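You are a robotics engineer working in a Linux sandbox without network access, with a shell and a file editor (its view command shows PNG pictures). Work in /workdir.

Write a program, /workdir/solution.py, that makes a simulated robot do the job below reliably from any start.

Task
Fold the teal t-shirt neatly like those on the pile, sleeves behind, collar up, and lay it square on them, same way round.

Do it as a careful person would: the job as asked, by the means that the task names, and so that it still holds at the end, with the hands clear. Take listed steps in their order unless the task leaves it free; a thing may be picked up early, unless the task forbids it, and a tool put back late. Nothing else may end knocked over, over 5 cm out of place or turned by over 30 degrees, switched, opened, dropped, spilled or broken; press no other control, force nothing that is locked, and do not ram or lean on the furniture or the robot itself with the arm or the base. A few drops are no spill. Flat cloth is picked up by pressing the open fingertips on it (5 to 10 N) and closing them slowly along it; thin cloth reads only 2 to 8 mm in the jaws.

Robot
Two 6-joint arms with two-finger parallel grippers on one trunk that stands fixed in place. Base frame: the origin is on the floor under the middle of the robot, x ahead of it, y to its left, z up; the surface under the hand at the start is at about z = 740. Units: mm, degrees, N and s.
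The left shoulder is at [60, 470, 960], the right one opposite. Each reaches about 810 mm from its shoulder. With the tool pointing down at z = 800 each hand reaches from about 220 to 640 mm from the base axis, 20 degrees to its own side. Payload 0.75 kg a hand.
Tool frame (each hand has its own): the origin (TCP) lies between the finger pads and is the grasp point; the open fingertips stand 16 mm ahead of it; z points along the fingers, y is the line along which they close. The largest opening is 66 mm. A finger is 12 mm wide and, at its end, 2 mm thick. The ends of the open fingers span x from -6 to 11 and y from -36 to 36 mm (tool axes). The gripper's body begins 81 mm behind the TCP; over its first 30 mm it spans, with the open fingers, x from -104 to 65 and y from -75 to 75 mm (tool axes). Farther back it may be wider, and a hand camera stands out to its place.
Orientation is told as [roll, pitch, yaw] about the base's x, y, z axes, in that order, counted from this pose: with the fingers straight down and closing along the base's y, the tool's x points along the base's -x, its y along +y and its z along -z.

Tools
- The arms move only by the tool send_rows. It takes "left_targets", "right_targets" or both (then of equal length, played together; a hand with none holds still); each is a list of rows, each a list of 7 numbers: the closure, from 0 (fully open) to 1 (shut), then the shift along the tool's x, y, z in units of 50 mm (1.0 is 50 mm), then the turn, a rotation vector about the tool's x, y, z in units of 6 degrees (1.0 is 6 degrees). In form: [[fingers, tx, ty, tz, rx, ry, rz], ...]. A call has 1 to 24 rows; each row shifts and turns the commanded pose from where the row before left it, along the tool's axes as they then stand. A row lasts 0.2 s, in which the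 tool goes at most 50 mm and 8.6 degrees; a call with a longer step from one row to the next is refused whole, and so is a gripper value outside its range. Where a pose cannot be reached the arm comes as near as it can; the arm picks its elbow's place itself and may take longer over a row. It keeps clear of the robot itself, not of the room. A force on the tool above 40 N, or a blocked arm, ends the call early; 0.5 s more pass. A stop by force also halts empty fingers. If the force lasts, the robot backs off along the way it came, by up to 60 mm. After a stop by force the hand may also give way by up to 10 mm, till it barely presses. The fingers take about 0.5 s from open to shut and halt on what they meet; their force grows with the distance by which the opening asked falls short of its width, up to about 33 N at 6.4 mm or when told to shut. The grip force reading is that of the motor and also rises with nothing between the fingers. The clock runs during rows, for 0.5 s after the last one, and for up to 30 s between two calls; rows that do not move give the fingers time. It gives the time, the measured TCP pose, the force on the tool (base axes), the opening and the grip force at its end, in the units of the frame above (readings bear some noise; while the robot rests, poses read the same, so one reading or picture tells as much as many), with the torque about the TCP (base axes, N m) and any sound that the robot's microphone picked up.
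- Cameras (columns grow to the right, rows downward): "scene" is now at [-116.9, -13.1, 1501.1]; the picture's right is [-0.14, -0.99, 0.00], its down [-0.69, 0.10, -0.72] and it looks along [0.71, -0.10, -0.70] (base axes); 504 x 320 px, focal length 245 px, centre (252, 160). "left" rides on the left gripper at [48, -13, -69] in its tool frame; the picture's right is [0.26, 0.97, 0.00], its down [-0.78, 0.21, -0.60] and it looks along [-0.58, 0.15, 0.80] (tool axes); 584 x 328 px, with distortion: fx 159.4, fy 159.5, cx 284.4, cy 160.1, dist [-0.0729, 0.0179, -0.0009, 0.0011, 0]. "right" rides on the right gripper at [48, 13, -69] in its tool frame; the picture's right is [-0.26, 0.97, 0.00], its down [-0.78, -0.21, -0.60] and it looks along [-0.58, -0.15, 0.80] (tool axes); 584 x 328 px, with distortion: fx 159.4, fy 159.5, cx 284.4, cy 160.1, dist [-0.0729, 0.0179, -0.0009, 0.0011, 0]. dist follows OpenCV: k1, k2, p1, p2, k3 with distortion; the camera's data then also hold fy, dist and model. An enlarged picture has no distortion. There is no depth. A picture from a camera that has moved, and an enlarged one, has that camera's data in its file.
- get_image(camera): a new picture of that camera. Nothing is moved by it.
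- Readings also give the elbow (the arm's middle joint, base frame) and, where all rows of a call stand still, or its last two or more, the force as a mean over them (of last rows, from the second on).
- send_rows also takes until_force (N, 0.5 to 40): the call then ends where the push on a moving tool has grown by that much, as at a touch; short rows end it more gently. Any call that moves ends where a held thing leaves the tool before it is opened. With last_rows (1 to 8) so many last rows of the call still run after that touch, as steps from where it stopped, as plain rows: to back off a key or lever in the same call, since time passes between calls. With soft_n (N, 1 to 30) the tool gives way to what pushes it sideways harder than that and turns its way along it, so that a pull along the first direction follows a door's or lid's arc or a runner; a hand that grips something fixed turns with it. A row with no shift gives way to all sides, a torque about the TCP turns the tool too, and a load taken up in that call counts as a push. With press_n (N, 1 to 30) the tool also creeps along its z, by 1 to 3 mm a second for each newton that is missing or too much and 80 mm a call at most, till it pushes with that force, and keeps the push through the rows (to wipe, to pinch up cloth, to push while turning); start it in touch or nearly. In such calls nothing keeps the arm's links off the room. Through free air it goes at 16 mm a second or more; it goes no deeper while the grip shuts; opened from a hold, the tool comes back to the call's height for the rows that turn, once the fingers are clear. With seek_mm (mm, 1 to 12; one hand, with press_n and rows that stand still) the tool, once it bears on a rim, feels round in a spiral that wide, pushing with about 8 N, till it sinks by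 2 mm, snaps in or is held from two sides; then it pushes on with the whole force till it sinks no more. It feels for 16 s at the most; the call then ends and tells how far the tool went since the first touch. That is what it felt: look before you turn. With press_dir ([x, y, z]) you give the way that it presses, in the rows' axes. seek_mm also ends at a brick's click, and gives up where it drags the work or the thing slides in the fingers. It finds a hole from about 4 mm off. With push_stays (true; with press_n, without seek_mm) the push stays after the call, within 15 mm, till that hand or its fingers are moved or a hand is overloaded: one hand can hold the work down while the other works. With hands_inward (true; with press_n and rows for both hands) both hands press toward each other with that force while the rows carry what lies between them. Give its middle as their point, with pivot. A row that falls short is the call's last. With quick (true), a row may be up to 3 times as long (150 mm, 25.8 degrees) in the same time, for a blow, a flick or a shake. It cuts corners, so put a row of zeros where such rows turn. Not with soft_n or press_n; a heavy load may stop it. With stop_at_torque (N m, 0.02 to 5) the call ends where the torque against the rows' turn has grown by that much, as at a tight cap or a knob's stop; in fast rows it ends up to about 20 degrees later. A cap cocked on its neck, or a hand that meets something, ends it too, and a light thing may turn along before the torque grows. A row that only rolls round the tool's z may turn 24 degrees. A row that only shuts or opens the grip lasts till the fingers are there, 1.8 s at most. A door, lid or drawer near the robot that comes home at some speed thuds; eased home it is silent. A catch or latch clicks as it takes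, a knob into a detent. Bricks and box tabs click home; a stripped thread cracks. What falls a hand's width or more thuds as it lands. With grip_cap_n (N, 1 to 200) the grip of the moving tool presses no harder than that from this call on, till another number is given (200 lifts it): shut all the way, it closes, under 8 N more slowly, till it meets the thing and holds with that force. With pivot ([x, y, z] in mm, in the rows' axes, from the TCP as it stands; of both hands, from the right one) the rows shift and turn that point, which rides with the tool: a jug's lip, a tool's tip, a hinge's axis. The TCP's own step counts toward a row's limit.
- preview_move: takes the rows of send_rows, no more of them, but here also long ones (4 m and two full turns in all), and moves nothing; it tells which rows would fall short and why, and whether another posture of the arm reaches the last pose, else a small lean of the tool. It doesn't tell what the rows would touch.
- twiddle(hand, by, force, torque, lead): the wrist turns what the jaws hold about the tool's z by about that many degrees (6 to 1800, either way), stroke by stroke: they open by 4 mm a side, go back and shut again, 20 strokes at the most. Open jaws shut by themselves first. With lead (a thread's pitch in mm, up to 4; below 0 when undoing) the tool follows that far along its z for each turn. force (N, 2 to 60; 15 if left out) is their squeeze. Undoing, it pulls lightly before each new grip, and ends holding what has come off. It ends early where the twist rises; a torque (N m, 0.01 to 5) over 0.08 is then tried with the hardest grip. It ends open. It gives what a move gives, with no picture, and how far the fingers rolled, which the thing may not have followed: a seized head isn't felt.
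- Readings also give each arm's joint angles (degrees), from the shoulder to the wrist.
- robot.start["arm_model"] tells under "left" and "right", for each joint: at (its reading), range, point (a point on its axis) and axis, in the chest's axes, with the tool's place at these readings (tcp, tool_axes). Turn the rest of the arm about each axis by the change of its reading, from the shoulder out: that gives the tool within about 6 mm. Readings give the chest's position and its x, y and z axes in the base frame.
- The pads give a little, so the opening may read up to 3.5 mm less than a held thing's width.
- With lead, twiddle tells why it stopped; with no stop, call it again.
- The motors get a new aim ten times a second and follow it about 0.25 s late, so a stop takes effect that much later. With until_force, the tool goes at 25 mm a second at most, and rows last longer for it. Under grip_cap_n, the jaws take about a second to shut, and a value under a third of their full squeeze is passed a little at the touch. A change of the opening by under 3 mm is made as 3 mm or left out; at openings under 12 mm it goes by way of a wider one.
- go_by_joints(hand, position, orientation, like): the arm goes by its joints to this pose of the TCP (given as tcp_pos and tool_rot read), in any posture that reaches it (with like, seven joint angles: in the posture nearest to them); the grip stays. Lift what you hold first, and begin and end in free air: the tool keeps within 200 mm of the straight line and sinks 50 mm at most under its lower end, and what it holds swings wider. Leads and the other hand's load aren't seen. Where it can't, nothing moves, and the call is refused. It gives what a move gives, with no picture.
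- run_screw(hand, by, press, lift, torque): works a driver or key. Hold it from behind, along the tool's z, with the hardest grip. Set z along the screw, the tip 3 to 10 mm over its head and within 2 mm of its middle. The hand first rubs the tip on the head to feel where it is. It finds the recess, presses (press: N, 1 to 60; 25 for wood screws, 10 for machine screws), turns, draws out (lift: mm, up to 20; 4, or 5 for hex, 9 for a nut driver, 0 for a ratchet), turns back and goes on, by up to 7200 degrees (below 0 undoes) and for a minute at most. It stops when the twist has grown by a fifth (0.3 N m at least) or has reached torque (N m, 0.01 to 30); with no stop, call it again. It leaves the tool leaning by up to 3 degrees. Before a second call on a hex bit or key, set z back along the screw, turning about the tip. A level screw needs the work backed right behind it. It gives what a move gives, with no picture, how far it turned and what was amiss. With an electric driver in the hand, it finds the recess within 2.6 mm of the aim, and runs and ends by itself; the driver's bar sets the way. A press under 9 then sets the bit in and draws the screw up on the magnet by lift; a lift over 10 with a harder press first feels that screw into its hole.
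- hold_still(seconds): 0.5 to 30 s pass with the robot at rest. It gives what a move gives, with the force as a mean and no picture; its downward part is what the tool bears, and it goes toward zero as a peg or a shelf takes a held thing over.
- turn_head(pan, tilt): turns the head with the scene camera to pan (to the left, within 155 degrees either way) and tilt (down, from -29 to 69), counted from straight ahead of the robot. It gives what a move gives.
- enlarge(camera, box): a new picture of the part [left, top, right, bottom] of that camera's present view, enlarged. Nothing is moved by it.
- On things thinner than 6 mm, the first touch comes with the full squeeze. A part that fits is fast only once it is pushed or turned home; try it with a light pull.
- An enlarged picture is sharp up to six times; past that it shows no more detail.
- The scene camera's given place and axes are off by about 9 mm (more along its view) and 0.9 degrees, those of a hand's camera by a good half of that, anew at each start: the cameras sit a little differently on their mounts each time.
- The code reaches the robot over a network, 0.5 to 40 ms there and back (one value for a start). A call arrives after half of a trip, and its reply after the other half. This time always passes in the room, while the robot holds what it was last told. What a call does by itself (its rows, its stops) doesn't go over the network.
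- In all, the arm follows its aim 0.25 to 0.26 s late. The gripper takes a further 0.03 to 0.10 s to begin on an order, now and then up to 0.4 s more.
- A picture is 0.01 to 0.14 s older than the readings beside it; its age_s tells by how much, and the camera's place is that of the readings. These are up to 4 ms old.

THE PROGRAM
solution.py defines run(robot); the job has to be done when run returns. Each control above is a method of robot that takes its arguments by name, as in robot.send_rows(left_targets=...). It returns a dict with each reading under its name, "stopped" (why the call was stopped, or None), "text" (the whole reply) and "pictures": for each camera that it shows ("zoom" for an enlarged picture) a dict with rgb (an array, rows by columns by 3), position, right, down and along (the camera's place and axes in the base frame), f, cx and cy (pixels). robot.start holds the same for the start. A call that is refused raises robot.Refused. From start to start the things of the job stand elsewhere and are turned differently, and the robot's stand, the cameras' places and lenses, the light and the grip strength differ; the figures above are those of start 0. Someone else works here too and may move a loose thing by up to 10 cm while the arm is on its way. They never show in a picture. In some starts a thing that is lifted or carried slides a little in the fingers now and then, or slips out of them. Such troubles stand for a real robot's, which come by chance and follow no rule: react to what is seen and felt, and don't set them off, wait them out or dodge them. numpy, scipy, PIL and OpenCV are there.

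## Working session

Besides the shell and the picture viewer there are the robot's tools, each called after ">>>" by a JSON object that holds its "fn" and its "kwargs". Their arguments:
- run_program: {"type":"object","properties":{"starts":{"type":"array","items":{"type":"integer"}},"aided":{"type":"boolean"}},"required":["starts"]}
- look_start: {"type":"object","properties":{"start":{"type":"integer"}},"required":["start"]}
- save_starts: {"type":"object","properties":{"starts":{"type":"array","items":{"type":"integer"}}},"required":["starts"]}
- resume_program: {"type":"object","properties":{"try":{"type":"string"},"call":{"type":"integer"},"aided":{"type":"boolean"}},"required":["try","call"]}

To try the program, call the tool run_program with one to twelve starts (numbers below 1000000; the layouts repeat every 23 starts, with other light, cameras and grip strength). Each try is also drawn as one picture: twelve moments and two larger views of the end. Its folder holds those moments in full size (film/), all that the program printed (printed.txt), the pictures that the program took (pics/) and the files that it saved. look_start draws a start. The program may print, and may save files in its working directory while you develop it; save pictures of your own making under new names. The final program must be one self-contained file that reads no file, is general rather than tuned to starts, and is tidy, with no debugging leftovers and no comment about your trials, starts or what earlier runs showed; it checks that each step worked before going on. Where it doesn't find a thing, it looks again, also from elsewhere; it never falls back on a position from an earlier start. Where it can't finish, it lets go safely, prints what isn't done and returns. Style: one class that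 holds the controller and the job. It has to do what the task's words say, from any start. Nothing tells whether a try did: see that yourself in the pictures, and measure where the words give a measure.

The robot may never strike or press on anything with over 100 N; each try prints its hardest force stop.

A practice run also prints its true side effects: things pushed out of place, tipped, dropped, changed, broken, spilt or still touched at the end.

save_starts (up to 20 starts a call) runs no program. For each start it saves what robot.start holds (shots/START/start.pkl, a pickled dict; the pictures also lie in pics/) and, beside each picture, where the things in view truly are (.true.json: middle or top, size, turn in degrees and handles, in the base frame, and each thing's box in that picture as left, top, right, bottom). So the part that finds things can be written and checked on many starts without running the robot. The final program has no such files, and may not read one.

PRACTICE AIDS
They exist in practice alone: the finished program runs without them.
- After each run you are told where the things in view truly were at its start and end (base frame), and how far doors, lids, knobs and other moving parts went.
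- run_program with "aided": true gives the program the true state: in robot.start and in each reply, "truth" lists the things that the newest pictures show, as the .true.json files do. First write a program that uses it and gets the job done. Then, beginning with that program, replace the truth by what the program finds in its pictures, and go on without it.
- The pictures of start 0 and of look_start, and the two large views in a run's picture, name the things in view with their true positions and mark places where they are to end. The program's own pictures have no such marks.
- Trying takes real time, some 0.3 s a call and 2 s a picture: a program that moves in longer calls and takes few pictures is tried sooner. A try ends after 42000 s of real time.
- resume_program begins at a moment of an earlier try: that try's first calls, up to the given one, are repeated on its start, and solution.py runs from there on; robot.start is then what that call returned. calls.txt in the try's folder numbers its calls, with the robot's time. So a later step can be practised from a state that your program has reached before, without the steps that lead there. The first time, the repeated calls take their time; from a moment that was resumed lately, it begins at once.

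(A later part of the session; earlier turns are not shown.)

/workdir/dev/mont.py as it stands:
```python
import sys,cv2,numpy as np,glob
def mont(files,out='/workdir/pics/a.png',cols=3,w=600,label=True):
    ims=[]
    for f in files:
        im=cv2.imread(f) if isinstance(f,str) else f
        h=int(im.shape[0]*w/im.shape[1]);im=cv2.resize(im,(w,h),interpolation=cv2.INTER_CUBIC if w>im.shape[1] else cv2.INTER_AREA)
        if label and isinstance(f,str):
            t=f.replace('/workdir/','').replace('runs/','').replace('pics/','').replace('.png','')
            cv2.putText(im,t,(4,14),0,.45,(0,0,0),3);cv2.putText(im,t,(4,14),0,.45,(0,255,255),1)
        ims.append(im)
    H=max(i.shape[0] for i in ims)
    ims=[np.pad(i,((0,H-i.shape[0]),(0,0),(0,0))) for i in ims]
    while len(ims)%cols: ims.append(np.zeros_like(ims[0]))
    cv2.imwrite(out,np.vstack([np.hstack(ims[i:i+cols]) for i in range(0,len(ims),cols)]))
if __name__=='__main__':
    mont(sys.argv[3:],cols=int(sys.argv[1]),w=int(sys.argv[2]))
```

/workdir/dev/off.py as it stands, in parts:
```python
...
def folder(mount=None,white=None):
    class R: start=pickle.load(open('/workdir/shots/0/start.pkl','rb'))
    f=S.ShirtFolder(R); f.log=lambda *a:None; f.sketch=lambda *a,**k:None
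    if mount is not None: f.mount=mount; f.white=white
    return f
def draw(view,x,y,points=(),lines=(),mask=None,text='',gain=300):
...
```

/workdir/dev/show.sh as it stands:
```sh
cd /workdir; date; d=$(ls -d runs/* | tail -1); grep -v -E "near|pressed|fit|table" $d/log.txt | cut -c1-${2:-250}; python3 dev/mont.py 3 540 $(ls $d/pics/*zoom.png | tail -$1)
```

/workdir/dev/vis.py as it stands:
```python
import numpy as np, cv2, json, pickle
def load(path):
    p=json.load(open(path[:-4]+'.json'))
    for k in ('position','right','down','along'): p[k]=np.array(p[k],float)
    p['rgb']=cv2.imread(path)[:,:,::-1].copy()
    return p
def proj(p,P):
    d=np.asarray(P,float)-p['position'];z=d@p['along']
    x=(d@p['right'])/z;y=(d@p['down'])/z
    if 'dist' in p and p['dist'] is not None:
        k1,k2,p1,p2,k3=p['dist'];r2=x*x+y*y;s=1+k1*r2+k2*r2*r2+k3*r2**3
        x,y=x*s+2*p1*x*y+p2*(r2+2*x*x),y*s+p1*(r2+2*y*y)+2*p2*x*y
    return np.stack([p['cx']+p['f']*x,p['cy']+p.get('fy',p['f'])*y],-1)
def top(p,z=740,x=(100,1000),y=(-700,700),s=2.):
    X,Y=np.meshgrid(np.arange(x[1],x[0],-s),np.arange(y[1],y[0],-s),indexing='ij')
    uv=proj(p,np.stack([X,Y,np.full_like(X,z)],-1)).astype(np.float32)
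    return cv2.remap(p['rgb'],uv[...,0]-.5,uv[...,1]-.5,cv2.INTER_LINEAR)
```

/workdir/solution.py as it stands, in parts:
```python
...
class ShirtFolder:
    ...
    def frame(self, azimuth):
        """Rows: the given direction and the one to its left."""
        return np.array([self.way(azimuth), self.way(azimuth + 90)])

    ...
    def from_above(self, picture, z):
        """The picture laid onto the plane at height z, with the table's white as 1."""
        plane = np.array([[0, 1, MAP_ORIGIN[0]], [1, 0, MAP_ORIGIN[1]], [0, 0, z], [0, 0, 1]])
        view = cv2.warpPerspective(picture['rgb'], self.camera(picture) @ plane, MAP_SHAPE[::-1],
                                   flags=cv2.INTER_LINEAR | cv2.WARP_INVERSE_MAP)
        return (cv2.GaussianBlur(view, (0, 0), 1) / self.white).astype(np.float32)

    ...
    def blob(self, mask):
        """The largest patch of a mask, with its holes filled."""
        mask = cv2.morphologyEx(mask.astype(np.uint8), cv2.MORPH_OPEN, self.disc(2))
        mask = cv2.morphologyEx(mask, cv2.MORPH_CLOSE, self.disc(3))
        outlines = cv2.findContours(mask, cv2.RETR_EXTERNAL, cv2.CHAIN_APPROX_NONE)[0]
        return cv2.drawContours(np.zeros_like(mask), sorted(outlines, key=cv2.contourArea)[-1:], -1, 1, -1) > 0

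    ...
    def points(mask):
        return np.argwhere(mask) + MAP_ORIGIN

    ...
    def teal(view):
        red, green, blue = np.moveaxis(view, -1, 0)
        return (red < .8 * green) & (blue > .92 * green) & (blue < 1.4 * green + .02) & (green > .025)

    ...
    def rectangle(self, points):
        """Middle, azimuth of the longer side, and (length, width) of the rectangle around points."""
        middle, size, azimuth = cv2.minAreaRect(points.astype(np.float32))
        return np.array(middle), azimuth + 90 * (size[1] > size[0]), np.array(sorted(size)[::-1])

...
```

```bash
cd /workdir; cat dev/src/c_see.py dev/src/d_pile.py dev/src/e_shirt.py; tail -15 solution.py
```

```text
    # ---------------------------------------------------------------- seeing

    def camera(self, picture, mount=None):
        """The 3 x 4 matrix of a picture, corrected for how the camera sits on its mount."""
        mount = self.mount if mount is None else mount
        axes = np.array([picture[k] for k in ('right', 'down', 'along')], float)
        place = np.array(picture['position']) + mount[3:] @ axes
        axes = Rotation.from_rotvec(np.radians(mount[:3])).as_matrix() @ axes
        lens = np.array([[picture['f'], 0, picture['cx'] - .5], [0, picture['f'], picture['cy'] - .5], [0, 0, 1]])
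        return lens @ np.c_[axes, -axes @ place]

    def pixels(self, picture, points, mount=None):
        matrix = self.camera(picture, mount)
        seen = np.asarray(points, float) @ matrix[:, :3].T + matrix[:, 3]
        return seen[..., :2] / seen[..., 2:]

    def turn_head(self, pan=0., tilt=50.):
        self.reply = self.robot.turn_head(pan=pan, tilt=tilt)
        self.overview = self.robot.get_image(camera='scene')['pictures']['scene']

    def photograph(self, low, high, z=TABLE):
        """An enlarged picture of the level rectangle between two corners."""
        spots = self.pixels(self.overview, [(x, y, z) for x in (low[0], high[0]) for y in (low[1], high[1])])
        size = self.overview['rgb'].shape[1::-1]
        box = [*np.clip(spots.min(0), 0, size), *np.clip(spots.max(0) + 1, 0, size)]
        reply = self.robot.enlarge(camera='scene', box=[int(v) for v in box])
        self.truth = reply.get('truth', [])  #DEV
        return reply['pictures']['zoom']

    def from_above(self, picture, z):
        """The picture laid onto the plane at height z, with the table's white as 1."""
        plane = np.array([[0, 1, MAP_ORIGIN[0]], [1, 0, MAP_ORIGIN[1]], [0, 0, z], [0, 0, 1]])
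        view = cv2.warpPerspective(picture['rgb'], self.camera(picture) @ plane, MAP_SHAPE[::-1],
                                   flags=cv2.INTER_LINEAR | cv2.WARP_INVERSE_MAP)
        return (cv2.GaussianBlur(view, (0, 0), 1) / self.white).astype(np.float32)

    @staticmethod
    def disc(radius):
        return cv2.getStructuringElement(cv2.MORPH_ELLIPSE, (2 * radius + 1,) * 2)

    def blob(self, mask):
        """The largest patch of a mask, with its holes filled."""
        mask = cv2.morphologyEx(mask.astype(np.uint8), cv2.MORPH_OPEN, self.disc(2))
        mask = cv2.morphologyEx(mask, cv2.MORPH_CLOSE, self.disc(3))
        outlines = cv2.findContours(mask, cv2.RETR_EXTERNAL, cv2.CHAIN_APPROX_NONE)[0]
        return cv2.drawContours(np.zeros_like(mask), sorted(outlines, key=cv2.contourArea)[-1:], -1, 1, -1) > 0

    @staticmethod
    def points(mask):
        return np.argwhere(mask) + MAP_ORIGIN

    @staticmethod
    def holds(mask, points):
        """Whether the mask is set at each of the points."""
        index = np.clip(np.round(np.asarray(points) - MAP_ORIGIN).astype(int), 0, np.subtract(MAP_SHAPE, 1))
        return mask[index[..., 0], index[..., 1]]

    @staticmethod
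    def teal(view):
        red, green, blue = np.moveaxis(view, -1, 0)
        return (red < .8 * green) & (blue > .92 * green) & (blue < 1.4 * green + .02) & (green > .025)

    @staticmethod
    def colourfulness(view):
        return 1 - view.min(-1) / (view.max(-1) + 1e-3)

    def survey_table(self):
        """Takes the table's colour and outline; returns where it is bare."""
        self.white = np.ones(3)
        view = self.from_above(self.overview, TABLE)
        self.white = np.median(view[160:620, 170:1070].reshape(-1, 3), 0)
        view = cv2.GaussianBlur(view / self.white, (0, 0), 3)
        bare = (self.colourfulness(view) < .1) & (view[..., 1] > .55)
        bare[:int(NEAREST - MAP_ORIGIN[0]) - 10] = False
        bare = cv2.morphologyEx(bare.astype(np.uint8), cv2.MORPH_OPEN, self.disc(15)) > 0
        left, top, width, height = cv2.boundingRect(self.blob(bare).astype(np.uint8))
        self.near = max(NEAREST, top + MAP_ORIGIN[0] + 8)
        self.table = np.zeros(MAP_SHAPE, bool)
        self.table[top * (self.near > NEAREST + 15):top + height, left:left + width] = True
        self.log('table', top + MAP_ORIGIN[0], top + height + MAP_ORIGIN[0], left + MAP_ORIGIN[1], left + width + MAP_ORIGIN[1], self.white)  #DEV
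        return bare & self.table

    def sight_fingertip(self, hand):
        """Where the shut fingertips are and where a picture shows them, if it does."""
        place, axes = self.measured(hand)
        picture = self.photograph(place[:2] - 70, place[:2] + 70, place[2])
        expected, behind = self.pixels(picture, [place, place - 40 * axes[:, 2]])
        scale = np.linalg.norm(expected - behind)
        image = cv2.GaussianBlur(picture['rgb'], (0, 0), 1) / self.white
        dark = (image[..., 1] < .68 * np.percentile(image[..., 1], 75)) & (self.colourfulness(image) < .25)
        finger = np.argwhere(self.blob(dark))[:, ::-1]
        finger = finger[np.linalg.norm(finger - expected, axis=1) < 1.6 * scale]
        if len(finger) < 200:
            return None
        ahead = finger @ (expected - behind) / scale
        seen = finger[ahead > ahead.max() - 3].mean(0)
        return (picture, place, seen, scale / 40) if np.linalg.norm(seen - expected) < 1.3 * scale else None

    def calibrate(self):
        """Finds how the head camera sits on its mount from the sight of the fingertips."""
        room = cv2.distanceTransform(self.survey_table().astype(np.uint8), cv2.DIST_L2, 5)
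        eye, z = np.array(self.overview['position']), TABLE + 95
        spots = {h: [] for h in HANDS}
        for h, wish in itertools.product(HANDS, ((290, 300), (520, 330), (500, 90))):
            grid = np.array([(x, SIDE[h] * y) for x in range(280, 560, 20) for y in range(60, 420, 20)], float)
            backdrop = eye[:2] + (grid - eye[:2]) * (eye[2] - TABLE) / (eye[2] - z)
            cost = np.linalg.norm(grid * [1, SIDE[h]] - wish, axis=1) + 20 * np.maximum(0, 60 - self.holds(room, backdrop))
            spots[h].append([*grid[np.argmin(cost)], z])
        sights = []
        for pair in zip(*spots.values()):
            self.move({h: self.pose(h, spot, -90 * SIDE[h], 25) for h, spot in zip(HANDS, pair)}, opening=0)
            sights += filter(None, map(self.sight_fingertip, HANDS))

        def misfit(mount):
            errors = [(self.pixels(picture, place, mount) - seen) / scale / 3 for picture, place, seen, scale in sights]
            return np.concatenate([*errors, mount[:3] / .7, mount[3:] / 6])

        self.mount = least_squares(misfit, np.zeros(6), loss='soft_l1').x
        self.log('mount', self.mount, 'res', misfit(self.mount)[:-6] * 3)  #DEV
        import pickle; pickle.dump(sights, open('sights.pkl', 'wb'))  #DEV
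        self.park()

    def find_pile(self, around=None):
        """Middle of the pile's top shirt and the azimuth of its collar, or None."""
        if around is None:
            self.turn_head()
        z = TABLE + PILE_HEIGHT - 9
        picture = self.overview if around is None else self.photograph(around - 190, around + 190)
        view = self.from_above(picture, z)
        pile = self.blob((self.colourfulness(view) > .35) & ~self.teal(view) & (view.max(-1) > .2) & self.table)
        if pile.sum() < 20000:
            return None
        if around is None:
            return self.find_pile(self.points(pile).mean(0))
        tint = view / (view.sum(-1, keepdims=True) + 1e-3)
        alike = np.linalg.norm(tint - np.median(tint[pile], 0), axis=-1) < .12
        top = self.blob(alike & pile)
        middle, azimuth, size = self.rectangle(self.points(top))
        printed = self.points(top & ~alike)
        if len(printed) and (printed.mean(0) - middle) @ self.way(azimuth) > 0:
            azimuth = self.wrap(azimuth + 180)
        self.log('pile', middle, azimuth, size, self.true('red'), self.true('blue'))  #DEV
        self.sketch('pile', view, [middle], [middle + np.array([[1, 1], [1, -1], [-1, -1], [-1, 1]]) * size / 2 @ self.frame(azimuth)])  #DEV
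        return middle, azimuth

    def rectangle(self, points):
        """Middle, azimuth of the longer side, and (length, width) of the rectangle around points."""
        middle, size, azimuth = cv2.minAreaRect(points.astype(np.float32))
        return np.array(middle), azimuth + 90 * (size[1] > size[0]), np.array(sorted(size)[::-1])

    # ---------------------------------------------------------------- the pile

    def plan_push(self, pile, cost, usable):
        """The arc, pushed from one of the pile's sides, that lowers the cost most."""
        middle, azimuth = pile
        best = cost(middle[None], np.array([azimuth]))[0] - 4, None
        lengths = np.arange(10., 280., 5.)
        for quarter, drift, bend in itertools.product(range(4), np.linspace(-.45, .45, 13), np.linspace(-.2, .2, 17)):
            depth, half = PILE_SIZE[::-1] / 2 if quarter % 2 else PILE_SIZE / 2
            offset = -(PILE_GYRATION ** 2 * np.radians(bend) + depth * drift)
            if abs(offset) > half - 40:
                continue
            heading = azimuth + 90 * quarter + bend * lengths
            ahead, left = self.way(heading).T, self.way(heading + 90).T
            middles = middle + np.cumsum(ahead + drift * left, 0) * 5 + 5 * (ahead[0] + drift * left[0])
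            contacts = middles - depth * ahead + np.clip(offset, 55 - half, half - 55) * left
            allowed = np.logical_and.accumulate(usable(contacts, heading) & usable(contacts[:1] - 35 * ahead[:1], heading[:1]))
            costs = np.where(allowed, cost(middles, azimuth + bend * lengths) + 8 * abs(drift) + 20 * abs(bend), np.inf)
            last = int(np.argmin(costs))
            if costs[last] < best[0]:
                best = costs[last], (contacts[:last + 1], heading[:last + 1])
        return best[1]

    def push(self, contacts, headings):
        """Pushes low on the pile's side with the right hand's spread fingertips."""
        hand = 'right'
        start = contacts[0] - 35 * self.way(headings[0])
        outward = self.azimuth(contacts[len(contacts) // 2] - SHOULDER[hand][:2])
        off = self.wrap(headings[len(headings) // 2] - outward)
        yaws = headings - headings[len(headings) // 2] + outward + self.wrap(off, 180)
        lean = 18. if abs(off) <= 90 else -18.
        self.touch_down({hand: ([*start, TABLE], yaws[0], lean)}, JAWS, 2)
        z = self.aim[hand][0][2] + 9
        legs = [{hand: self.pose(hand, [*(place - 6 * self.way(heading)), z], yaw, lean)}
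                for place, heading, yaw in list(zip(contacts, headings, yaws))[::-4][::-1]]
        self.move(self.shifted([hand], [0, 0, 9]), *legs, step=25)
        self.say('pushed')  #DEV
        self.move(self.shifted([hand], [*(-30 * self.way(headings[-1])), 15]))
        self.park([hand])

    def move_pile(self, pile, cost, keep_clear=None):
        """Pushes the pile until the cost no longer falls; returns where it then lies."""
        def usable(places, headings):
            room = places[:, 0] - 60 * np.cos(np.radians(headings)).clip(0) > NEAREST - 10
            reach = np.linalg.norm(places - SHOULDER['right'][:2], axis=1)
            free = True if keep_clear is None else ~self.holds(keep_clear, places)
            return room & free & (reach < 640) & (reach > 190) & self.holds(self.table, places)

        for _ in range(4):
            arc = self.plan_push(pile, cost, usable)
            if arc is None:
                break
            self.log('push', arc[0][0], arc[0][-1], arc[1][0], arc[1][-1])  #DEV
            self.push(*arc)
            pile = self.find_pile() or pile
        return pile

    def out_of_reach(self, middles, azimuths):
        """By how much a pile would lie wrong for laying a shirt on it with both hands."""
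        ahead, left = self.way(azimuths).T, self.way(azimuths + 90).T
        far_left = middles + 105 * ahead + 75 * left
        nearest = (middles - 95 * ahead)[:, 0] - 75 * np.abs(left[:, 0])
        leftmost = middles[:, 1] + np.abs(ahead[:, 1]) * 115 + np.abs(left[:, 1]) * 95
        return (np.maximum(0, np.linalg.norm(far_left - SHOULDER['left'][:2], axis=1) - 715)
                + np.maximum(0, self.near + 8 - nearest) + np.maximum(0, leftmost - 5)
                + 3 * np.maximum(0, np.abs(self.wrap(azimuths - 5)) - 30))

    # ---------------------------------------------------------------- seeing the shirt

    def look(self, z=TABLE + 4):
        """The shirt from above: its mask, distance from its outline, and print. None if unseen."""
        low, high = np.array([190., -560.]), np.array([820., 560.])
        picture = self.robot.get_image(camera='scene')['pictures']['scene']
        for closer in (True, False):
            view = self.from_above(picture, z)
            teal = self.teal(view) & self.table
            mask = self.blob(teal)
            if mask.sum() < 6000:
                return None
            points = self.points(mask)
            if closer:
                picture = self.photograph(points.min(0) - 25, points.max(0) + 25, z)
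        inside = cv2.distanceTransform(mask.astype(np.uint8), cv2.DIST_L2, 5)
        outside = cv2.distanceTransform((~mask).astype(np.uint8), cv2.DIST_L2, 5)
        printed = (view[..., 0] > 1.9 * np.median(view[..., 0][mask])) & (view[..., 0] > .75 * view[..., 1]) & (inside > 6)
        shirt = SimpleNamespace(view=view, mask=mask, points=points, distance=outside - inside, printed=self.points(printed))
        self.shots += 1; import pickle; pickle.dump((picture, self.mount, self.white, self.true('teal'), z), open(f'look{self.shots:02d}.pkl', 'wb'))  #DEV
        self.log('look', self.shots, 'area', len(points), 'print', len(shirt.printed), self.true('teal'))  #DEV
        return shirt

    @staticmethod
    def beyond(shirt, places):
        """How far outside the shirt's outline each place is; negative inside."""
        return map_coordinates(shirt.distance, (np.atleast_2d(places) - MAP_ORIGIN).T, order=1, mode='nearest')

    def edge(self, shirt, start, azimuth):
        """Where a line from a place on the shirt leaves it."""
        line = start + np.arange(500)[:, None] * self.way(azimuth)
        return line[np.argmax(self.beyond(shirt, line) > 0)]

    def fit(self, shirt, left, right):
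        """Lays the outline of a smooth shirt with these half widths over the seen one."""
        across = np.linspace(12 - right, left - 12, 9)
        neck = np.clip(across, -125, 125)
        parts = {'hem': np.c_[np.full(9, HEM), across], 'top': np.c_[np.interp(np.abs(neck), *SHOULDER_LINE), neck]}
        for name, side in (('left', left), ('right', -right)):
            parts[name] = np.c_[np.linspace(HEM + 15, -75 if abs(side) == BODY else COLLAR - 50, 7), np.full(7, side)]
        marks = np.vstack(list(parts.values()))
        middle = np.array([-65., (left - right) / 2])

        def gaps(pose):
            return self.beyond(shirt, pose[:2] + marks @ self.frame(pose[2]))

        def misfit(pose):
            astray = (shirt.printed.mean(0) - pose[:2]) / 2 if len(shirt.printed) > 300 else np.zeros(2)
            return np.r_[gaps(pose), astray]

        guesses = [[*(shirt.points.mean(0) - middle @ self.frame(azimuth)), azimuth] for azimuth in range(-180, 180, 30)]
        best = min((least_squares(misfit, guess, loss='soft_l1', f_scale=6, x_scale=[1, 1, .3], max_nfev=25) for guess in guesses),
                   key=lambda result: result.cost)
        errors = dict(zip(parts, np.split(gaps(best.x), np.cumsum([len(part) for part in parts.values()]))))
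        self.log('fit', left, right, best.x, 'cost', best.cost, *[f'{k} {np.round(v).astype(int).tolist()}' for k, v in errors.items()])  #DEV
        return SimpleNamespace(origin=best.x[:2], azimuth=self.wrap(best.x[2]), errors=errors, marks=marks,
                               worst=np.abs(gaps(best.x)).max(), mean=np.abs(gaps(best.x)).mean())

    def tips(self, shirt):
        """The corners and flaps that stick out of the shirt: rows of x, y and how far they do."""
        radius = min(55, -.75 * shirt.distance.min())
        proud = (cv2.distanceTransform((shirt.distance > -radius).astype(np.uint8), cv2.DIST_L2, 5) - radius) * shirt.mask
        count, labels = cv2.connectedComponents((proud > 4).astype(np.uint8))
        patches = [labels == label for label in range(1, count)]
        return np.array([[*np.average(self.points(patch), 0, proud[patch] ** 2), proud[patch].max()] for patch in patches]).reshape(-1, 3)

    def inset(self, shirt, place, depth):
        """The nearest place that lies at least this deep inside the outline."""
        deep = self.points(shirt.distance <= max(-depth, shirt.distance.min()))
        return deep[np.argmin(np.linalg.norm(deep - place, axis=1))]

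    def snap(self, box=(150, 40, 354, 220)):
        self.robot.enlarge(camera='scene', box=list(box))

    def run(self):
        self.resume(); self.lane = 70
        shirt = self.look(TABLE + 6)
        o = shirt.printed.mean(0); az = -90.
        line = o + np.array([FOLD, 0])
        places = {'right': self.edge(shirt, line, az) + [0, 24], 'left': self.edge(shirt, line, az + 180) - [0, 18]}
        if not self.pinch(places, 90): return
        self.carry({'x': 440, 'z': TABLE + 150}, {'x': 420, 'y': 60, 'z': TABLE + 330, 'half': self.bar()[4] + 4}); self.snap((190, 60, 330, 200))
        over = lambda w, h: {'x': 400 + w, 'z': TABLE + h}
        self.carry(over(25, 285), over(-35, 221), over(-108, 160), step=25); self.snap((170, 100, 310, 220))
        self.carry(over(-55, 130), over(25, 50), over(72, 16), step=25); self.snap((170, 100, 310, 220))
        self.release(); self.look(TABLE + 14)
```

>>> {"fn": "resume_program", "kwargs": {"try": "runs/022_start1", "call": 68, "aided": true}}

```text
start 1: the program ran to its end; ended at 132 s after 21 calls; force stops 0; side effects: none; picture: runs/023_start1/film.png
truly, at the start (base frame, mm): teal crew t-shirt middle [426.0, 18.0, 768.0], its own corners (two of the hem, then the upper outer ends) [[361.0, 27.0, 742.0], [400.0, -55.0, 742.0], [434.0, -78.0, 741.0], [371.0, 94.0, 741.0]], the middle of its top edge [527.0, 10.0, 742.0], 20% lying open; folded red crew t-shirt middle [323.0, -269.0, 771.0], turned -105.0 degrees; folded blue crew t-shirt middle [330.0, -280.0, 750.0], turned -108.0 degrees
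truly, at the end (base frame, mm): teal crew t-shirt middle [405.0, 66.0, 758.0], its own corners (two of the hem, then the upper outer ends) [[412.0, -17.0, 755.0], [442.0, 15.0, 741.0], [422.0, 51.0, 743.0], [368.0, 65.0, 756.0]], the middle of its top edge [397.0, -47.0, 742.0], 22% lying open
```

```bash
cd /workdir; sh dev/show.sh 6
```

```text
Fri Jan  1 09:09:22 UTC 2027
[107s 3r] look 1 area 71132 print 4615 {'centre': [413.0, 98.0, 748.0], 'top_z': 770.0, 'own_corners': [[560.0, 35.0, 742.0], [259.0, 77.0, 747.0], [265.0, 70.0, 756.0], [601.0, 93.0, 741.0]], 'lies_open': 0.49, 'neck': [418.0, -8.0, 743.0]}
[107s 3r] pinch [500.6, 20.4] [500.6, 177.4] [[90.0, 30.0], [-90.0, 6.0]]
[115s 63r] pinched | l [502, 177, 743] err [2, 3, 3] F [-1, 1, 6] w 5.6 g 23 | r [499, 27, 752] err [-6, 7, 3] F [1, 3, 10] w 7.4 g 5
[118s 107r] carried | l [418, 145, 1064] err [1, 4, -6] F [-5, 3, -3] w 5.3 g 22 | r [423, -22, 1045] err [0, -1, -25] F [5, 5, 2] w 4.3 g 31
[120s 141r] carried | l [290, 144, 895] err [1, 3, -5] F [3, -3, -1] w 5.3 g 22 | r [291, -25, 881] err [-3, -4, -19] F [2, 4, 0] w 4.3 g 30
[123s 192r] carried | l [461, 142, 751] err [-9, 1, -5] F [-4, 0, 2] w 5.3 g 22 | r [464, -17, 751] err [-10, 4, -5] F [-5, -2, 6] w 4.3 g 31
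[132s 269r] look 2 area 32140 print 4920 {'centre': [405.0, 66.0, 758.0], 'top_z': 786.0, 'own_corners': [[412.0, -17.0, 755.0], [442.0, 15.0, 741.0], [422.0, 51.0, 743.0], [368.0, 65.0, 756.0]], 'lies_open': 0.22, 'neck': [397.0, -47.0, 742.0]}
```

View /workdir/pics/a.png

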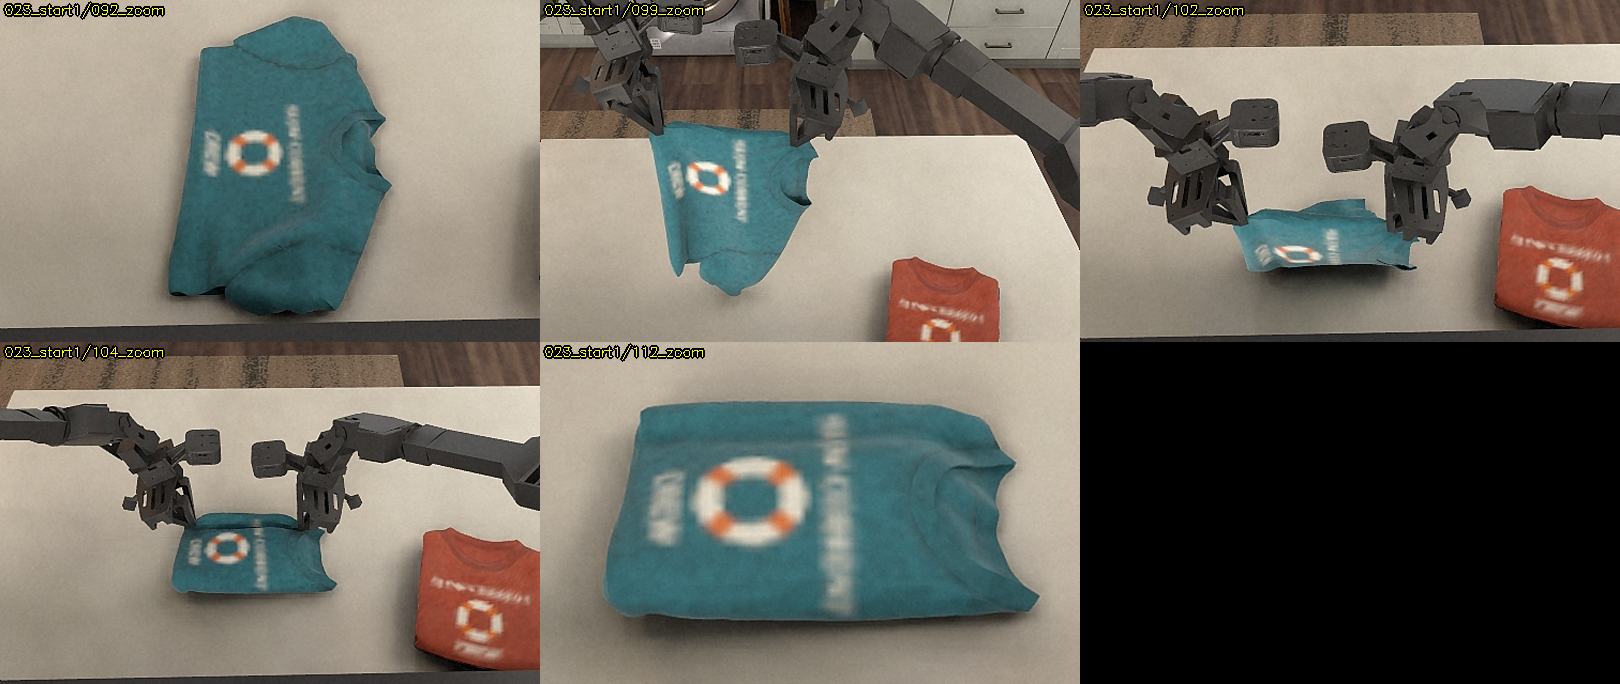

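```bash
cd /workdir; cat dev/looks.py; cat dev/off.py; cat dev/h.py; cat dev/mock.py
```

```text
import sys;sys.path.insert(0,'/workdir/dev')
from off import *
def one(fn,x=(200,740),y=(-200,380),gain=230,auto=0):
    pic,mount,white,T,z=pickle.load(open(fn,'rb')); f=folder(mount,white); v=f.from_above(pic,z)
    m=f.blob(f.teal(v)); c=f.points(m).mean(0)
    if auto: x=(c[0]-auto,c[0]+auto); y=(c[1]-auto,c[1]+auto)
    elif c[1]<-60 or c[1]>230: y=(c[1]-290,c[1]+290)
    v=v*np.clip(.42/np.median(v[m][:,1]),1,2)
    return draw(v,x,y,text=re.sub(r'.*start(\d+)/look(\d+).*',r'\1:\2',fn),gain=gain)
if __name__=='__main__':
    run=sys.argv[1]; w=int(sys.argv[3]); sel=sys.argv[4] if len(sys.argv)>4 else ':'
    starts=sys.argv[2].split(',') if sys.argv[2]!='all' else sorted((d.split('start')[1] for d in glob.glob(f'/workdir/runs/{run}_*')),key=int)
    auto=int(sys.argv[6]) if len(sys.argv)>6 else 0
    rows=[[one(fn,auto=auto) for fn in eval(f"sorted(glob.glob('/workdir/runs/{run}_start{s}/look*.pkl'))[{sel}]")] for s in starts]
    if len(sys.argv)>5: mont([i for r in rows for i in r],cols=int(sys.argv[5]),w=w)
    else:
        n=max(map(len,rows)); mont([im for r in rows for im in r+[r[0]*0]*(n-len(r))],cols=n,w=w)
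"""offline access to the solution's class"""
import sys,pickle,glob,os,re,types,numpy as np,cv2
sys.path.insert(0,'/workdir/dev')
from mont import mont
def load_mod():
    src=''.join(open(f).read() for f in sorted(glob.glob('/workdir/dev/src/[a-r]_*.py')))
    m=types.ModuleType('sol'); exec(compile(src,'sol','exec'),m.__dict__); return m
S=load_mod()
def folder(mount=None,white=None):
    class R: start=pickle.load(open('/workdir/shots/0/start.pkl','rb'))
    f=S.ShirtFolder(R); f.log=lambda *a:None; f.sketch=lambda *a,**k:None
    if mount is not None: f.mount=mount; f.white=white
    return f
def draw(view,x,y,points=(),lines=(),mask=None,text='',gain=300):
    im=np.clip(view*gain,0,255).astype(np.uint8)[:,:,::-1].copy()
    px=lambda p: tuple(int(v) for v in (np.asarray(p)[:2]-S.MAP_ORIGIN)[::-1])
    if mask is not None: cv2.drawContours(im,cv2.findContours(mask.astype(np.uint8),cv2.RETR_EXTERNAL,cv2.CHAIN_APPROX_NONE)[0],-1,(255,0,255),1)
    for l in lines: cv2.polylines(im,[np.array([px(p) for p in l])],True,(0,255,255),2)
    for p in points: cv2.circle(im,px(p),5,p[2] if len(p)>2 and isinstance(p[2],tuple) else (0,0,255),-1) if not isinstance(p,tuple) or len(p)<3 else cv2.circle(im,px(p[:2]),5,p[2],-1)
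    o=S.MAP_ORIGIN.astype(int); im=cv2.copyMakeBorder(im,200,200,200,200,0)
    im=im[int(x[0])-o[0]+200:int(x[1])-o[0]+200,int(y[0])-o[1]+200:int(y[1])-o[1]+200][::-1,::-1].copy()
    for i,t in enumerate(text.split('\n')): cv2.putText(im,t,(4,int(im.shape[1]/18*(i+1))),0,im.shape[1]/600,(0,0,160),2)
    return im
import sys;sys.path.insert(0,'/workdir/dev')
from off import *
from vis import load
def see(f,pic):
    f.robot=types.SimpleNamespace(get_image=lambda camera:{'pictures':{'scene':pic}}); f.photograph=lambda *a:pic
    os.chdir('/tmp'); return f.look()
if __name__=='__main__':
  ims=[]
  for d in sorted(glob.glob('/workdir/runs/018_*')):
    pic,mount,white,T=pickle.load(open(d+'/heap.pkl','rb')); f=folder(mount,white)
    s=see(f,pic); c=s.points.mean(0).astype(int)
    ims.append(draw(s.view,(c[0]-170,c[0]+170),(c[1]-170,c[1]+170),list(f.tips(s)),mask=s.mask,text=d[-7:],gain=240))
  for s,n,l,r in ((5,34,156,156),(0,33,156,156),(4,36,156,156),(0,51,156,88),(4,53,156,88),(0,66,88,88),(13,17,156,156),(17,16,156,156),(16,35,156,156),(17,33,156,156),(8,32,156,156),(15,32,156,156)):
    p=load(f'/workdir/runs/010_start{s}/pics/{n:03d}_zoom.png'); f=folder(np.zeros(6),np.median(p['rgb'][20:60].reshape(-1,3),0))
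    sh=see(f,p); f.log=lambda *a:print(s,n,*[np.round(v,1) if not isinstance(v,str) else v for v in a]); F=f.fit(sh,l,r)
    ims.append(draw(sh.view,(180,720),(-120,420),[tuple([*q,(0,255,255)]) for q in F.origin+F.marks@f.frame(F.azimuth)]+list(f.tips(sh))+[tuple([*sh.printed.mean(0),(255,0,0)]),tuple([*F.origin,(0,255,0)])],mask=sh.mask,text=f'{s}:{n} {len(sh.printed)}',gain=220))
  mont(ims,cols=6,w=280)
import sys;sys.path.insert(0,'/workdir/dev')
from off import *
from vis import load
from scipy.spatial.transform import Rotation as Ro
class Mock:
    def __init__(s):
        s.start=pickle.load(open('/workdir/shots/0/start.pkl','rb')); s.r=dict(s.start); s.t=0; s.calls=0
        s.p={h:(np.array(s.r[h+'_tcp_pos']),Ro.from_euler('xyz',s.r[h+'_tool_rot'],degrees=True).as_matrix()@S.DOWN) for h in S.HANDS}
    def out(s):
        s.r=dict(s.r); s.r['stopped']=None; s.r['time_s']=s.t; s.calls+=1
        for h,(p,R) in s.p.items():
            s.r[h+'_tcp_pos']=p.tolist(); s.r[h+'_tool_rot']=Ro.from_matrix(R@S.DOWN).as_euler('xyz',degrees=True).tolist()
        return s.r
    def send_rows(s,left_targets=None,right_targets=None,**k):
        for h,rows in zip(S.HANDS,(left_targets,right_targets)):
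            if not rows: continue
            assert len(rows)<=24; worst=-99; m=3 if k.get('quick') else 1
            for r in rows:
                r=np.array(r); assert np.linalg.norm(r[1:4])<=1.0001*m and np.linalg.norm(r[4:])*6<=8.6*m and 0<=r[0]<=1,r
                p,R=s.p[h]; p=p+R@r[1:4]*50; R=R@Ro.from_rotvec(np.radians(r[4:]*6)).as_matrix(); s.p[h]=p,R
                worst=max(worst,np.linalg.norm(p-200*R[:,2]-S.SHOULDER[h])-590)
            if worst>3: print('   overreach',h,round(worst),p.round())
            s.r[h+'_grip_width']=max(3.,66*(1-r[0]))
        s.t+=len(left_targets or right_targets)*.2+.5
        return s.out()
    def go_by_joints(s,hand,position,orientation): s.p[hand]=np.array(position),S.DOWN; s.t+=1; return s.out()
    def hold_still(s,seconds): return s.out()
    def turn_head(s,**k): return s.out()
    def get_image(s,camera): return {'pictures':{'scene':s.pic}}
    def enlarge(s,camera,box): return {'pictures':{'zoom':s.pic}}
def play(pics,pile=(np.array([420.,-300.]),10.)):
    os.chdir('/tmp'); m=Mock(); f=S.ShirtFolder(m); f.sketch=lambda *a,**k:None
    f.say=lambda t:None
    f.log=lambda *a:print(f'[{m.t:.0f}]',*[np.round(v).tolist() if isinstance(v,(np.ndarray,float)) else v for v in a][:7])
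    m.pic=pics[0][0]; f.calibrate=lambda:None; f.find_pile=lambda around=None:pile
    look=f.look; it=iter(pics)
    def nxt(*a,**k):
        m.pic,f.mount,f.white=next(it,pics[-1])[:3]; f.overview=m.pic
        return look(*a,**k)
    f.look=nxt; f.run(); print('time',m.t,'calls',m.calls)
if __name__=='__main__':
    pics=[pickle.load(open('/workdir/runs/018_start0/heap.pkl','rb'))]
    for s,n in ((0,16),(0,33),(5,34),(0,51),(0,66),(0,66)):
        p=load(f'/workdir/runs/010_start{s}/pics/{n:03d}_zoom.png'); pics.append((p,np.zeros(6),np.median(p['rgb'][20:60].reshape(-1,3),0)))
    play(pics)
```

```bash
cd /workdir; ls runs/023_start1 runs/023_start1/film; ls shots | head -40; cat shots/1/pics/000_scene.true.json 2>/dev/null | head -c 2500
```

```text
runs/023_start1:
calls.txt
film
film.png
log.txt
look01.pkl
look02.pkl
pics
printed.txt
solution.py

runs/023_start1/film:
00_75s.png
01_81s.png
02_86s.png
03_95s.png
04_101s.png
05_106s.png
06_107s.png
07_114s.png
08_120s.png
09_130s.png
10_132s.png
11_132s.png
0
1
10
11
12
13
14
15
16
17
18
19
2
3
4
5
6
7
8
9
{"time_s": 0.0, "things": [{"name": "teal crew t-shirt", "centre": [426.0, 18.0, 768.0], "corners": [[417.0, 117.0, 778.0], [325.0, 83.0, 753.0], [425.0, -94.0, 751.0], [548.0, -15.0, 747.0]], "top_z": 813.0, "own_corners": [[361.0, 27.0, 742.0], [400.0, -55.0, 742.0], [434.0, -78.0, 741.0], [371.0, 94.0, 741.0]], "lies_open": 0.2, "neck": [527.0, 10.0, 742.0], "box": [176, 110, 227, 157]}, {"name": "folded red crew t-shirt", "centre": [323.0, -269.0, 771.0], "size": [189.0, 229.0, 21.0], "yaw": -105.0, "tilt": 0, "foot_top_z": [761.0, 782.0], "box": [251, 113, 298, 158]}, {"name": "folded blue crew t-shirt", "centre": [330.0, -280.0, 750.0], "size": [189.0, 229.0, 21.0], "yaw": -108.0, "tilt": 0, "foot_top_z":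 [738.0, 762.0]}]}
```

View /workdir/runs/023_start1/film.png

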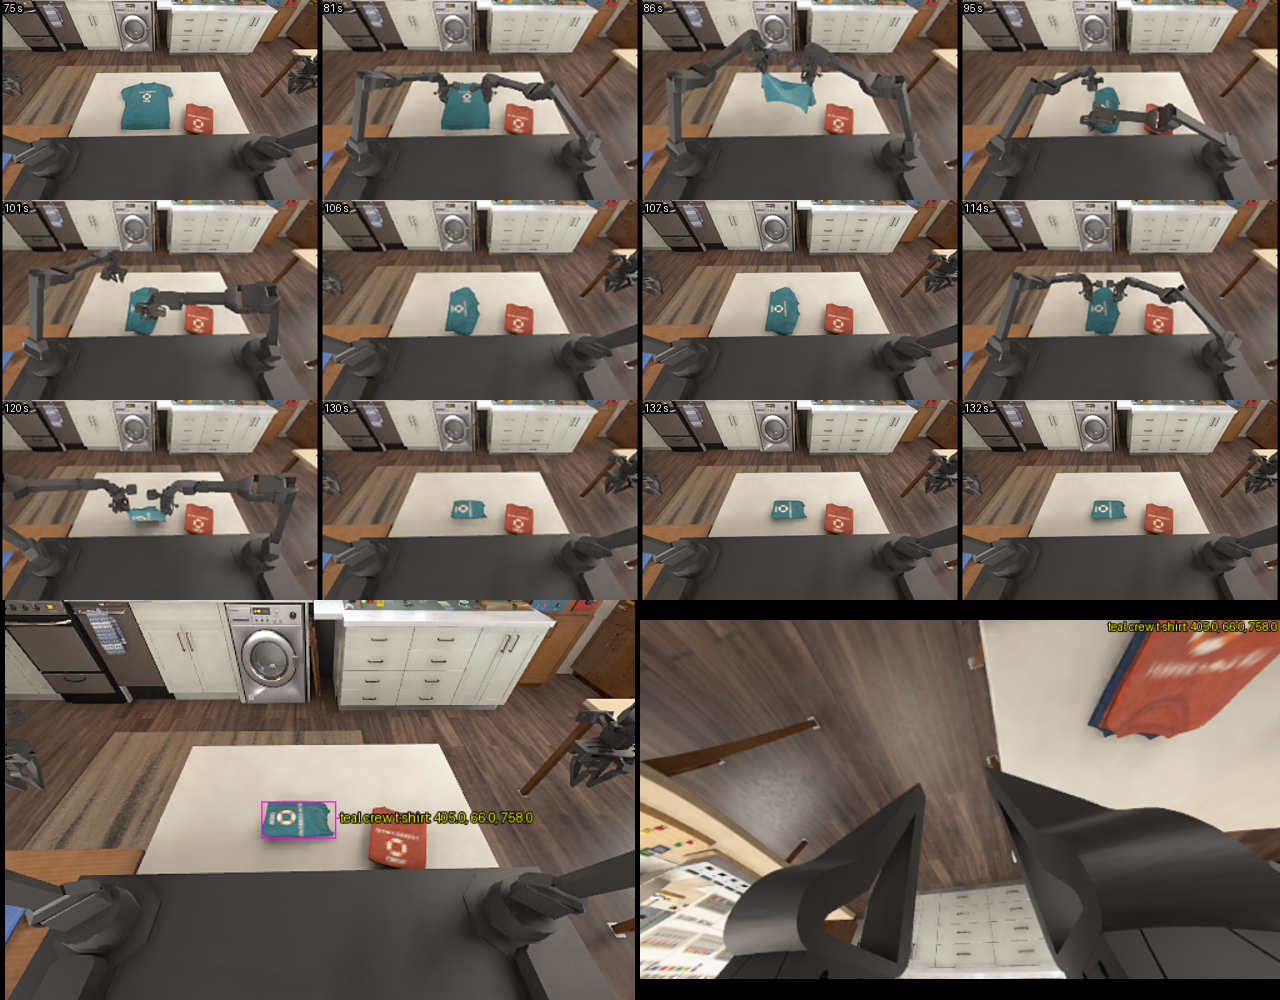

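```bash
cd /workdir; cat > dev/m1.py <<'P'
import sys;sys.path.insert(0,'/workdir/dev')
from off import *
ims=[]
for fn in sys.argv[1:]:
    pic,mount,white,T,z=pickle.load(open(fn,'rb')); f=folder(mount,white); v=f.from_above(pic,z)
    m=f.blob(f.teal(v)); c=f.points(m).mean(0); mid,az,size=f.rectangle(f.points(m)); print(fn,mid.round(),round(az),size.round(),T)
    r=max(150,size.max()/2+30)
    ims.append(draw(v*np.clip(.42/np.median(v[m][:,1]),1,2),(c[0]-r,c[0]+r),(c[1]-r,c[1]+r),[tuple(p[:2]) for p in T['own_corners']+[T['neck']]] if T else [],[mid+np.array([[1,1],[1,-1],[-1,-1],[-1,1]])*size/2@f.frame(az)],gain=230))
mont(ims,cols=min(3,len(ims)),w=540)
P
python3 dev/m1.py runs/023_start1/look01.pkl runs/023_start1/look02.pkl; cat runs/022_start1/log.txt | cut -c1-220; cat runs/022_start1/solution.py | tail -22
```

```text
runs/023_start1/look01.pkl [424.  85.] 1 [401. 221.] {'centre': [413.0, 98.0, 748.0], 'top_z': 770.0, 'own_corners': [[560.0, 35.0, 742.0], [259.0, 77.0, 747.0], [265.0, 70.0, 756.0], [601.0, 93.0, 741.0]], 'lies_open': 0.49, 'neck': [418.0, -8.0, 743.0]}
runs/023_start1/look02.pkl [404.  48.] 90 [236. 151.] {'centre': [405.0, 66.0, 758.0], 'top_z': 786.0, 'own_corners': [[412.0, -17.0, 755.0], [442.0, 15.0, 741.0], [422.0, 51.0, 743.0], [368.0, 65.0, 756.0]], 'lies_open': 0.22, 'neck': [397.0, -47.0, 742.0]}
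[77s 2r] table 222.0 846.0 -554.0 570.0 [217.0, 206.0, 188.0]
[77s 3r] look 1 area 133847 print 4909 {'centre': [481.0, 71.0, 745.0], 'top_z': 769.0, 'own_corners': [[267.0, 224.0, 742.0], [261.0, -80.0, 754.0], [574.0, -74.0, 750.0], [560.0, 250.0, 741.0]], 'lies_open': 0.9, 'neck
[77s 3r] fit 156.0 156.0 [541.6, 66.1, -0.2] cost 298.3 hem [6, 1, -1, -2, -5, -5, -6, -4, -3] top [-9, -9, -6, -12, -9, -3, 0, 4, 5] left [7, -2, -3, -1, 2, 3, -3] right [7, 1, -1, 0, 0, 2, 2]
[77s 3r] pinch [465.1, 203.4] [464.1, -70.6] [[-90.2, 0.0], [89.8, 0.0]]
[82s 12r] near | l [464, 204, 742] err [-3, 5, -2] F [-3, 2, 7] w 46.2 g 0 | r [464, -69, 743] err [-4, -2, -1] F [-5, -5, 11] w 45.9 g 1
[83s 27r] pressed | l [465, 204, 742] err [-2, 4, 2] F [-4, 2, 9] w 46.2 g 0 | r [465, -69, 743] err [-4, -2, 2] F [-4, -5, 8] w 45.9 g 0
[84s 44r] pinched | l [466, 202, 742] err [0, 2, 3] F [-2, 1, 5] w 4.3 g 8 | r [465, -68, 743] err [-4, -1, 3] F [-4, -2, 7] w 3.4 g 18
[86s 73r] carried | l [476, 178, 1004] err [0, 2, -6] F [-4, 3, -2] w 4.0 g 6 | r [386, -76, 990] err [1, -1, -20] F [1, 0, -2] w 3.1 g 31
[88s 94r] STOP stopped in row 3 (left hand): the force on the tool changed by as much as was asked; the commanded pose now li []
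[88s 94r] carried | l [480, 191, 996] err [0, 0, 0] F [-5, 3, -2] w 4.0 g 6 | r [376, -93, 998] err [0, 0, 0] F [-3, -4, -2] w 3.1 g 31
[88s 94r] taut 151.3
[90s 109r] STOP stopped in row 2 (right hand): the force on the tool changed by as much as was asked; the commanded pose now l []
[90s 109r] carried | l [480, 191, 990] err [0, 0, 0] F [-4, 1, -1] w 4.0 g 7 | r [370, -99, 993] err [0, 0, 0] F [-3, -2, -2] w 3.1 g 31
[90s 109r] taut 155.4
[96s 184r] carried | l [566, 183, 742] err [4, -7, -12] F [4, -5, 6] w 4.3 g 7 | r [265, 188, 750] err [8, -2, -4] F [0, -7, 7] w 3.1 g 31
[101s 221r] STOP  ['left hand out of reach, approached as far as the arm can: row 5 (row 5: joint 6 at its end (1 is at the shoulder); short by 9.0 mm and 4.0 degrees)']
[106s 228r] look 2 area 71094 print 4594 {'centre': [413.0, 98.0, 748.0], 'top_z': 770.0, 'own_corners': [[560.0, 35.0, 742.0], [259.0, 77.0, 747.0], [265.0, 70.0, 756.0], [601.0, 93.0, 741.0]], 'lies_open': 0.49, 'neck'
[106s 228r] pinch [500.4, 20.5] [500.4, 175.5] [[90.0, 31.0], [-90.0, 3.0]]
[111s 241r] near | l [500, 177, 744] err [-1, 6, 0] F [-5, 3, 10] w 45.9 g 0 | r [503, 26, 752] err [-1, 1, 8] F [-5, -5, 13] w 46.2 g 1
[112s 255r] pressed | l [500, 177, 744] err [-1, 5, 2] F [-4, 2, 8] w 45.9 g 0 | r [504, 26, 752] err [-1, 6, 2] F [4, 3, 11] w 46.2 g 0
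[114s 276r] pinched | l [501, 175, 744] err [0, 4, 3] F [-2, 1, 6] w 4.3 g 31 | r [502, 25, 752] err [-3, 5, 3] F [-3, 0, 9] w 4.0 g 26
[117s 312r] carried | l [424, 150, 1063] err [6, 11, -7] F [-4, 7, -7] w 4.3 g 31 | r [429, -25, 1053] err [6, -6, -17] F [-1, -4, 2] w 3.7 g 26
[119s 344r] STOP stopped in row 10 (left hand): the arm was blocked (hand on the other arm); the commanded pose is now the meas []
[119s 344r] carried | l [348, 170, 915] err [0, 0, 0] F [-1, 1, 1] w 4.0 g 31 | r [338, -26, 927] err [0, 0, 0] F [-2, -4, -2] w 3.7 g 26
[122s 383r] carried | l [484, 185, 753] err [7, 15, -3] F [0, 6, 0] w 4.0 g 31 | r [462, -14, 766] err [-5, 12, 10] F [-8, -7, 5] w 3.7 g 25
[130s 413r] look 3 area 39400 print 3880 {'centre': [430.0, 65.0, 756.0], 'top_z': 787.0, 'own_corners': [[413.0, -9.0, 750.0], [436.0, 14.0, 742.0], [420.0, 50.0, 744.0], [432.0, 59.0, 756.0]], 'lies_open': 0.27, 'neck'
    def snap(self, box=(150, 40, 354, 220)):
        self.robot.enlarge(camera='scene', box=list(box))

    def run(self):
        self.resume(); self.lane = 70
        shirt = self.look(); flat = self.fit(shirt, BODY, BODY)
        ahead, left = self.frame(flat.azimuth)
        crease = flat.origin + (HEM + 205) * ahead
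        places = {h: self.edge(shirt, crease - 25 * ahead, flat.azimuth + 90 * SIDE[h]) + 25 * ahead - SIDE[h] * 18 * left for h in HANDS}
        if not self.pinch(places, flat.azimuth + 90): return
        self.carry({'z': TABLE + 120}, {'x': 430, 'y': 50, 'z': TABLE + 270, 'azimuth': 70}); self.stretch(170); self.snap()
        self.carry({'x': 410, 'y': -30, 'azimuth': 0, 'z': TABLE + 235, 'half': self.bar()[4] - 3}, {'y': -50, 'z': TABLE + 205}, {'y': 150, 'z': TABLE + 40}, {'y': 190, 'z': TABLE + 14})
        self.release(); shirt = self.look(TABLE + 6)
        o = shirt.printed.mean(0); az = -90.
        line = o + np.array([FOLD, 0])
        places = {'right': self.edge(shirt, line, az) + [0, 24], 'left': self.edge(shirt, line, az + 180) - [0, 20]}
        if not self.pinch(places, 90): return
        self.carry({'x': 440, 'z': TABLE + 150}, {'x': 420, 'y': 60, 'z': TABLE + 330, 'half': self.bar()[4] + 4}); self.snap()
        over = lambda w, h: {'x': 400 + w, 'z': TABLE + h}
        self.carry(over(25, 285), over(-35, 221), over(-108, 160), step=25); self.snap()
        self.carry(over(-55, 130), over(25, 50), over(72, 16), step=25); self.snap()
        self.release(); self.look(TABLE + 14)
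```

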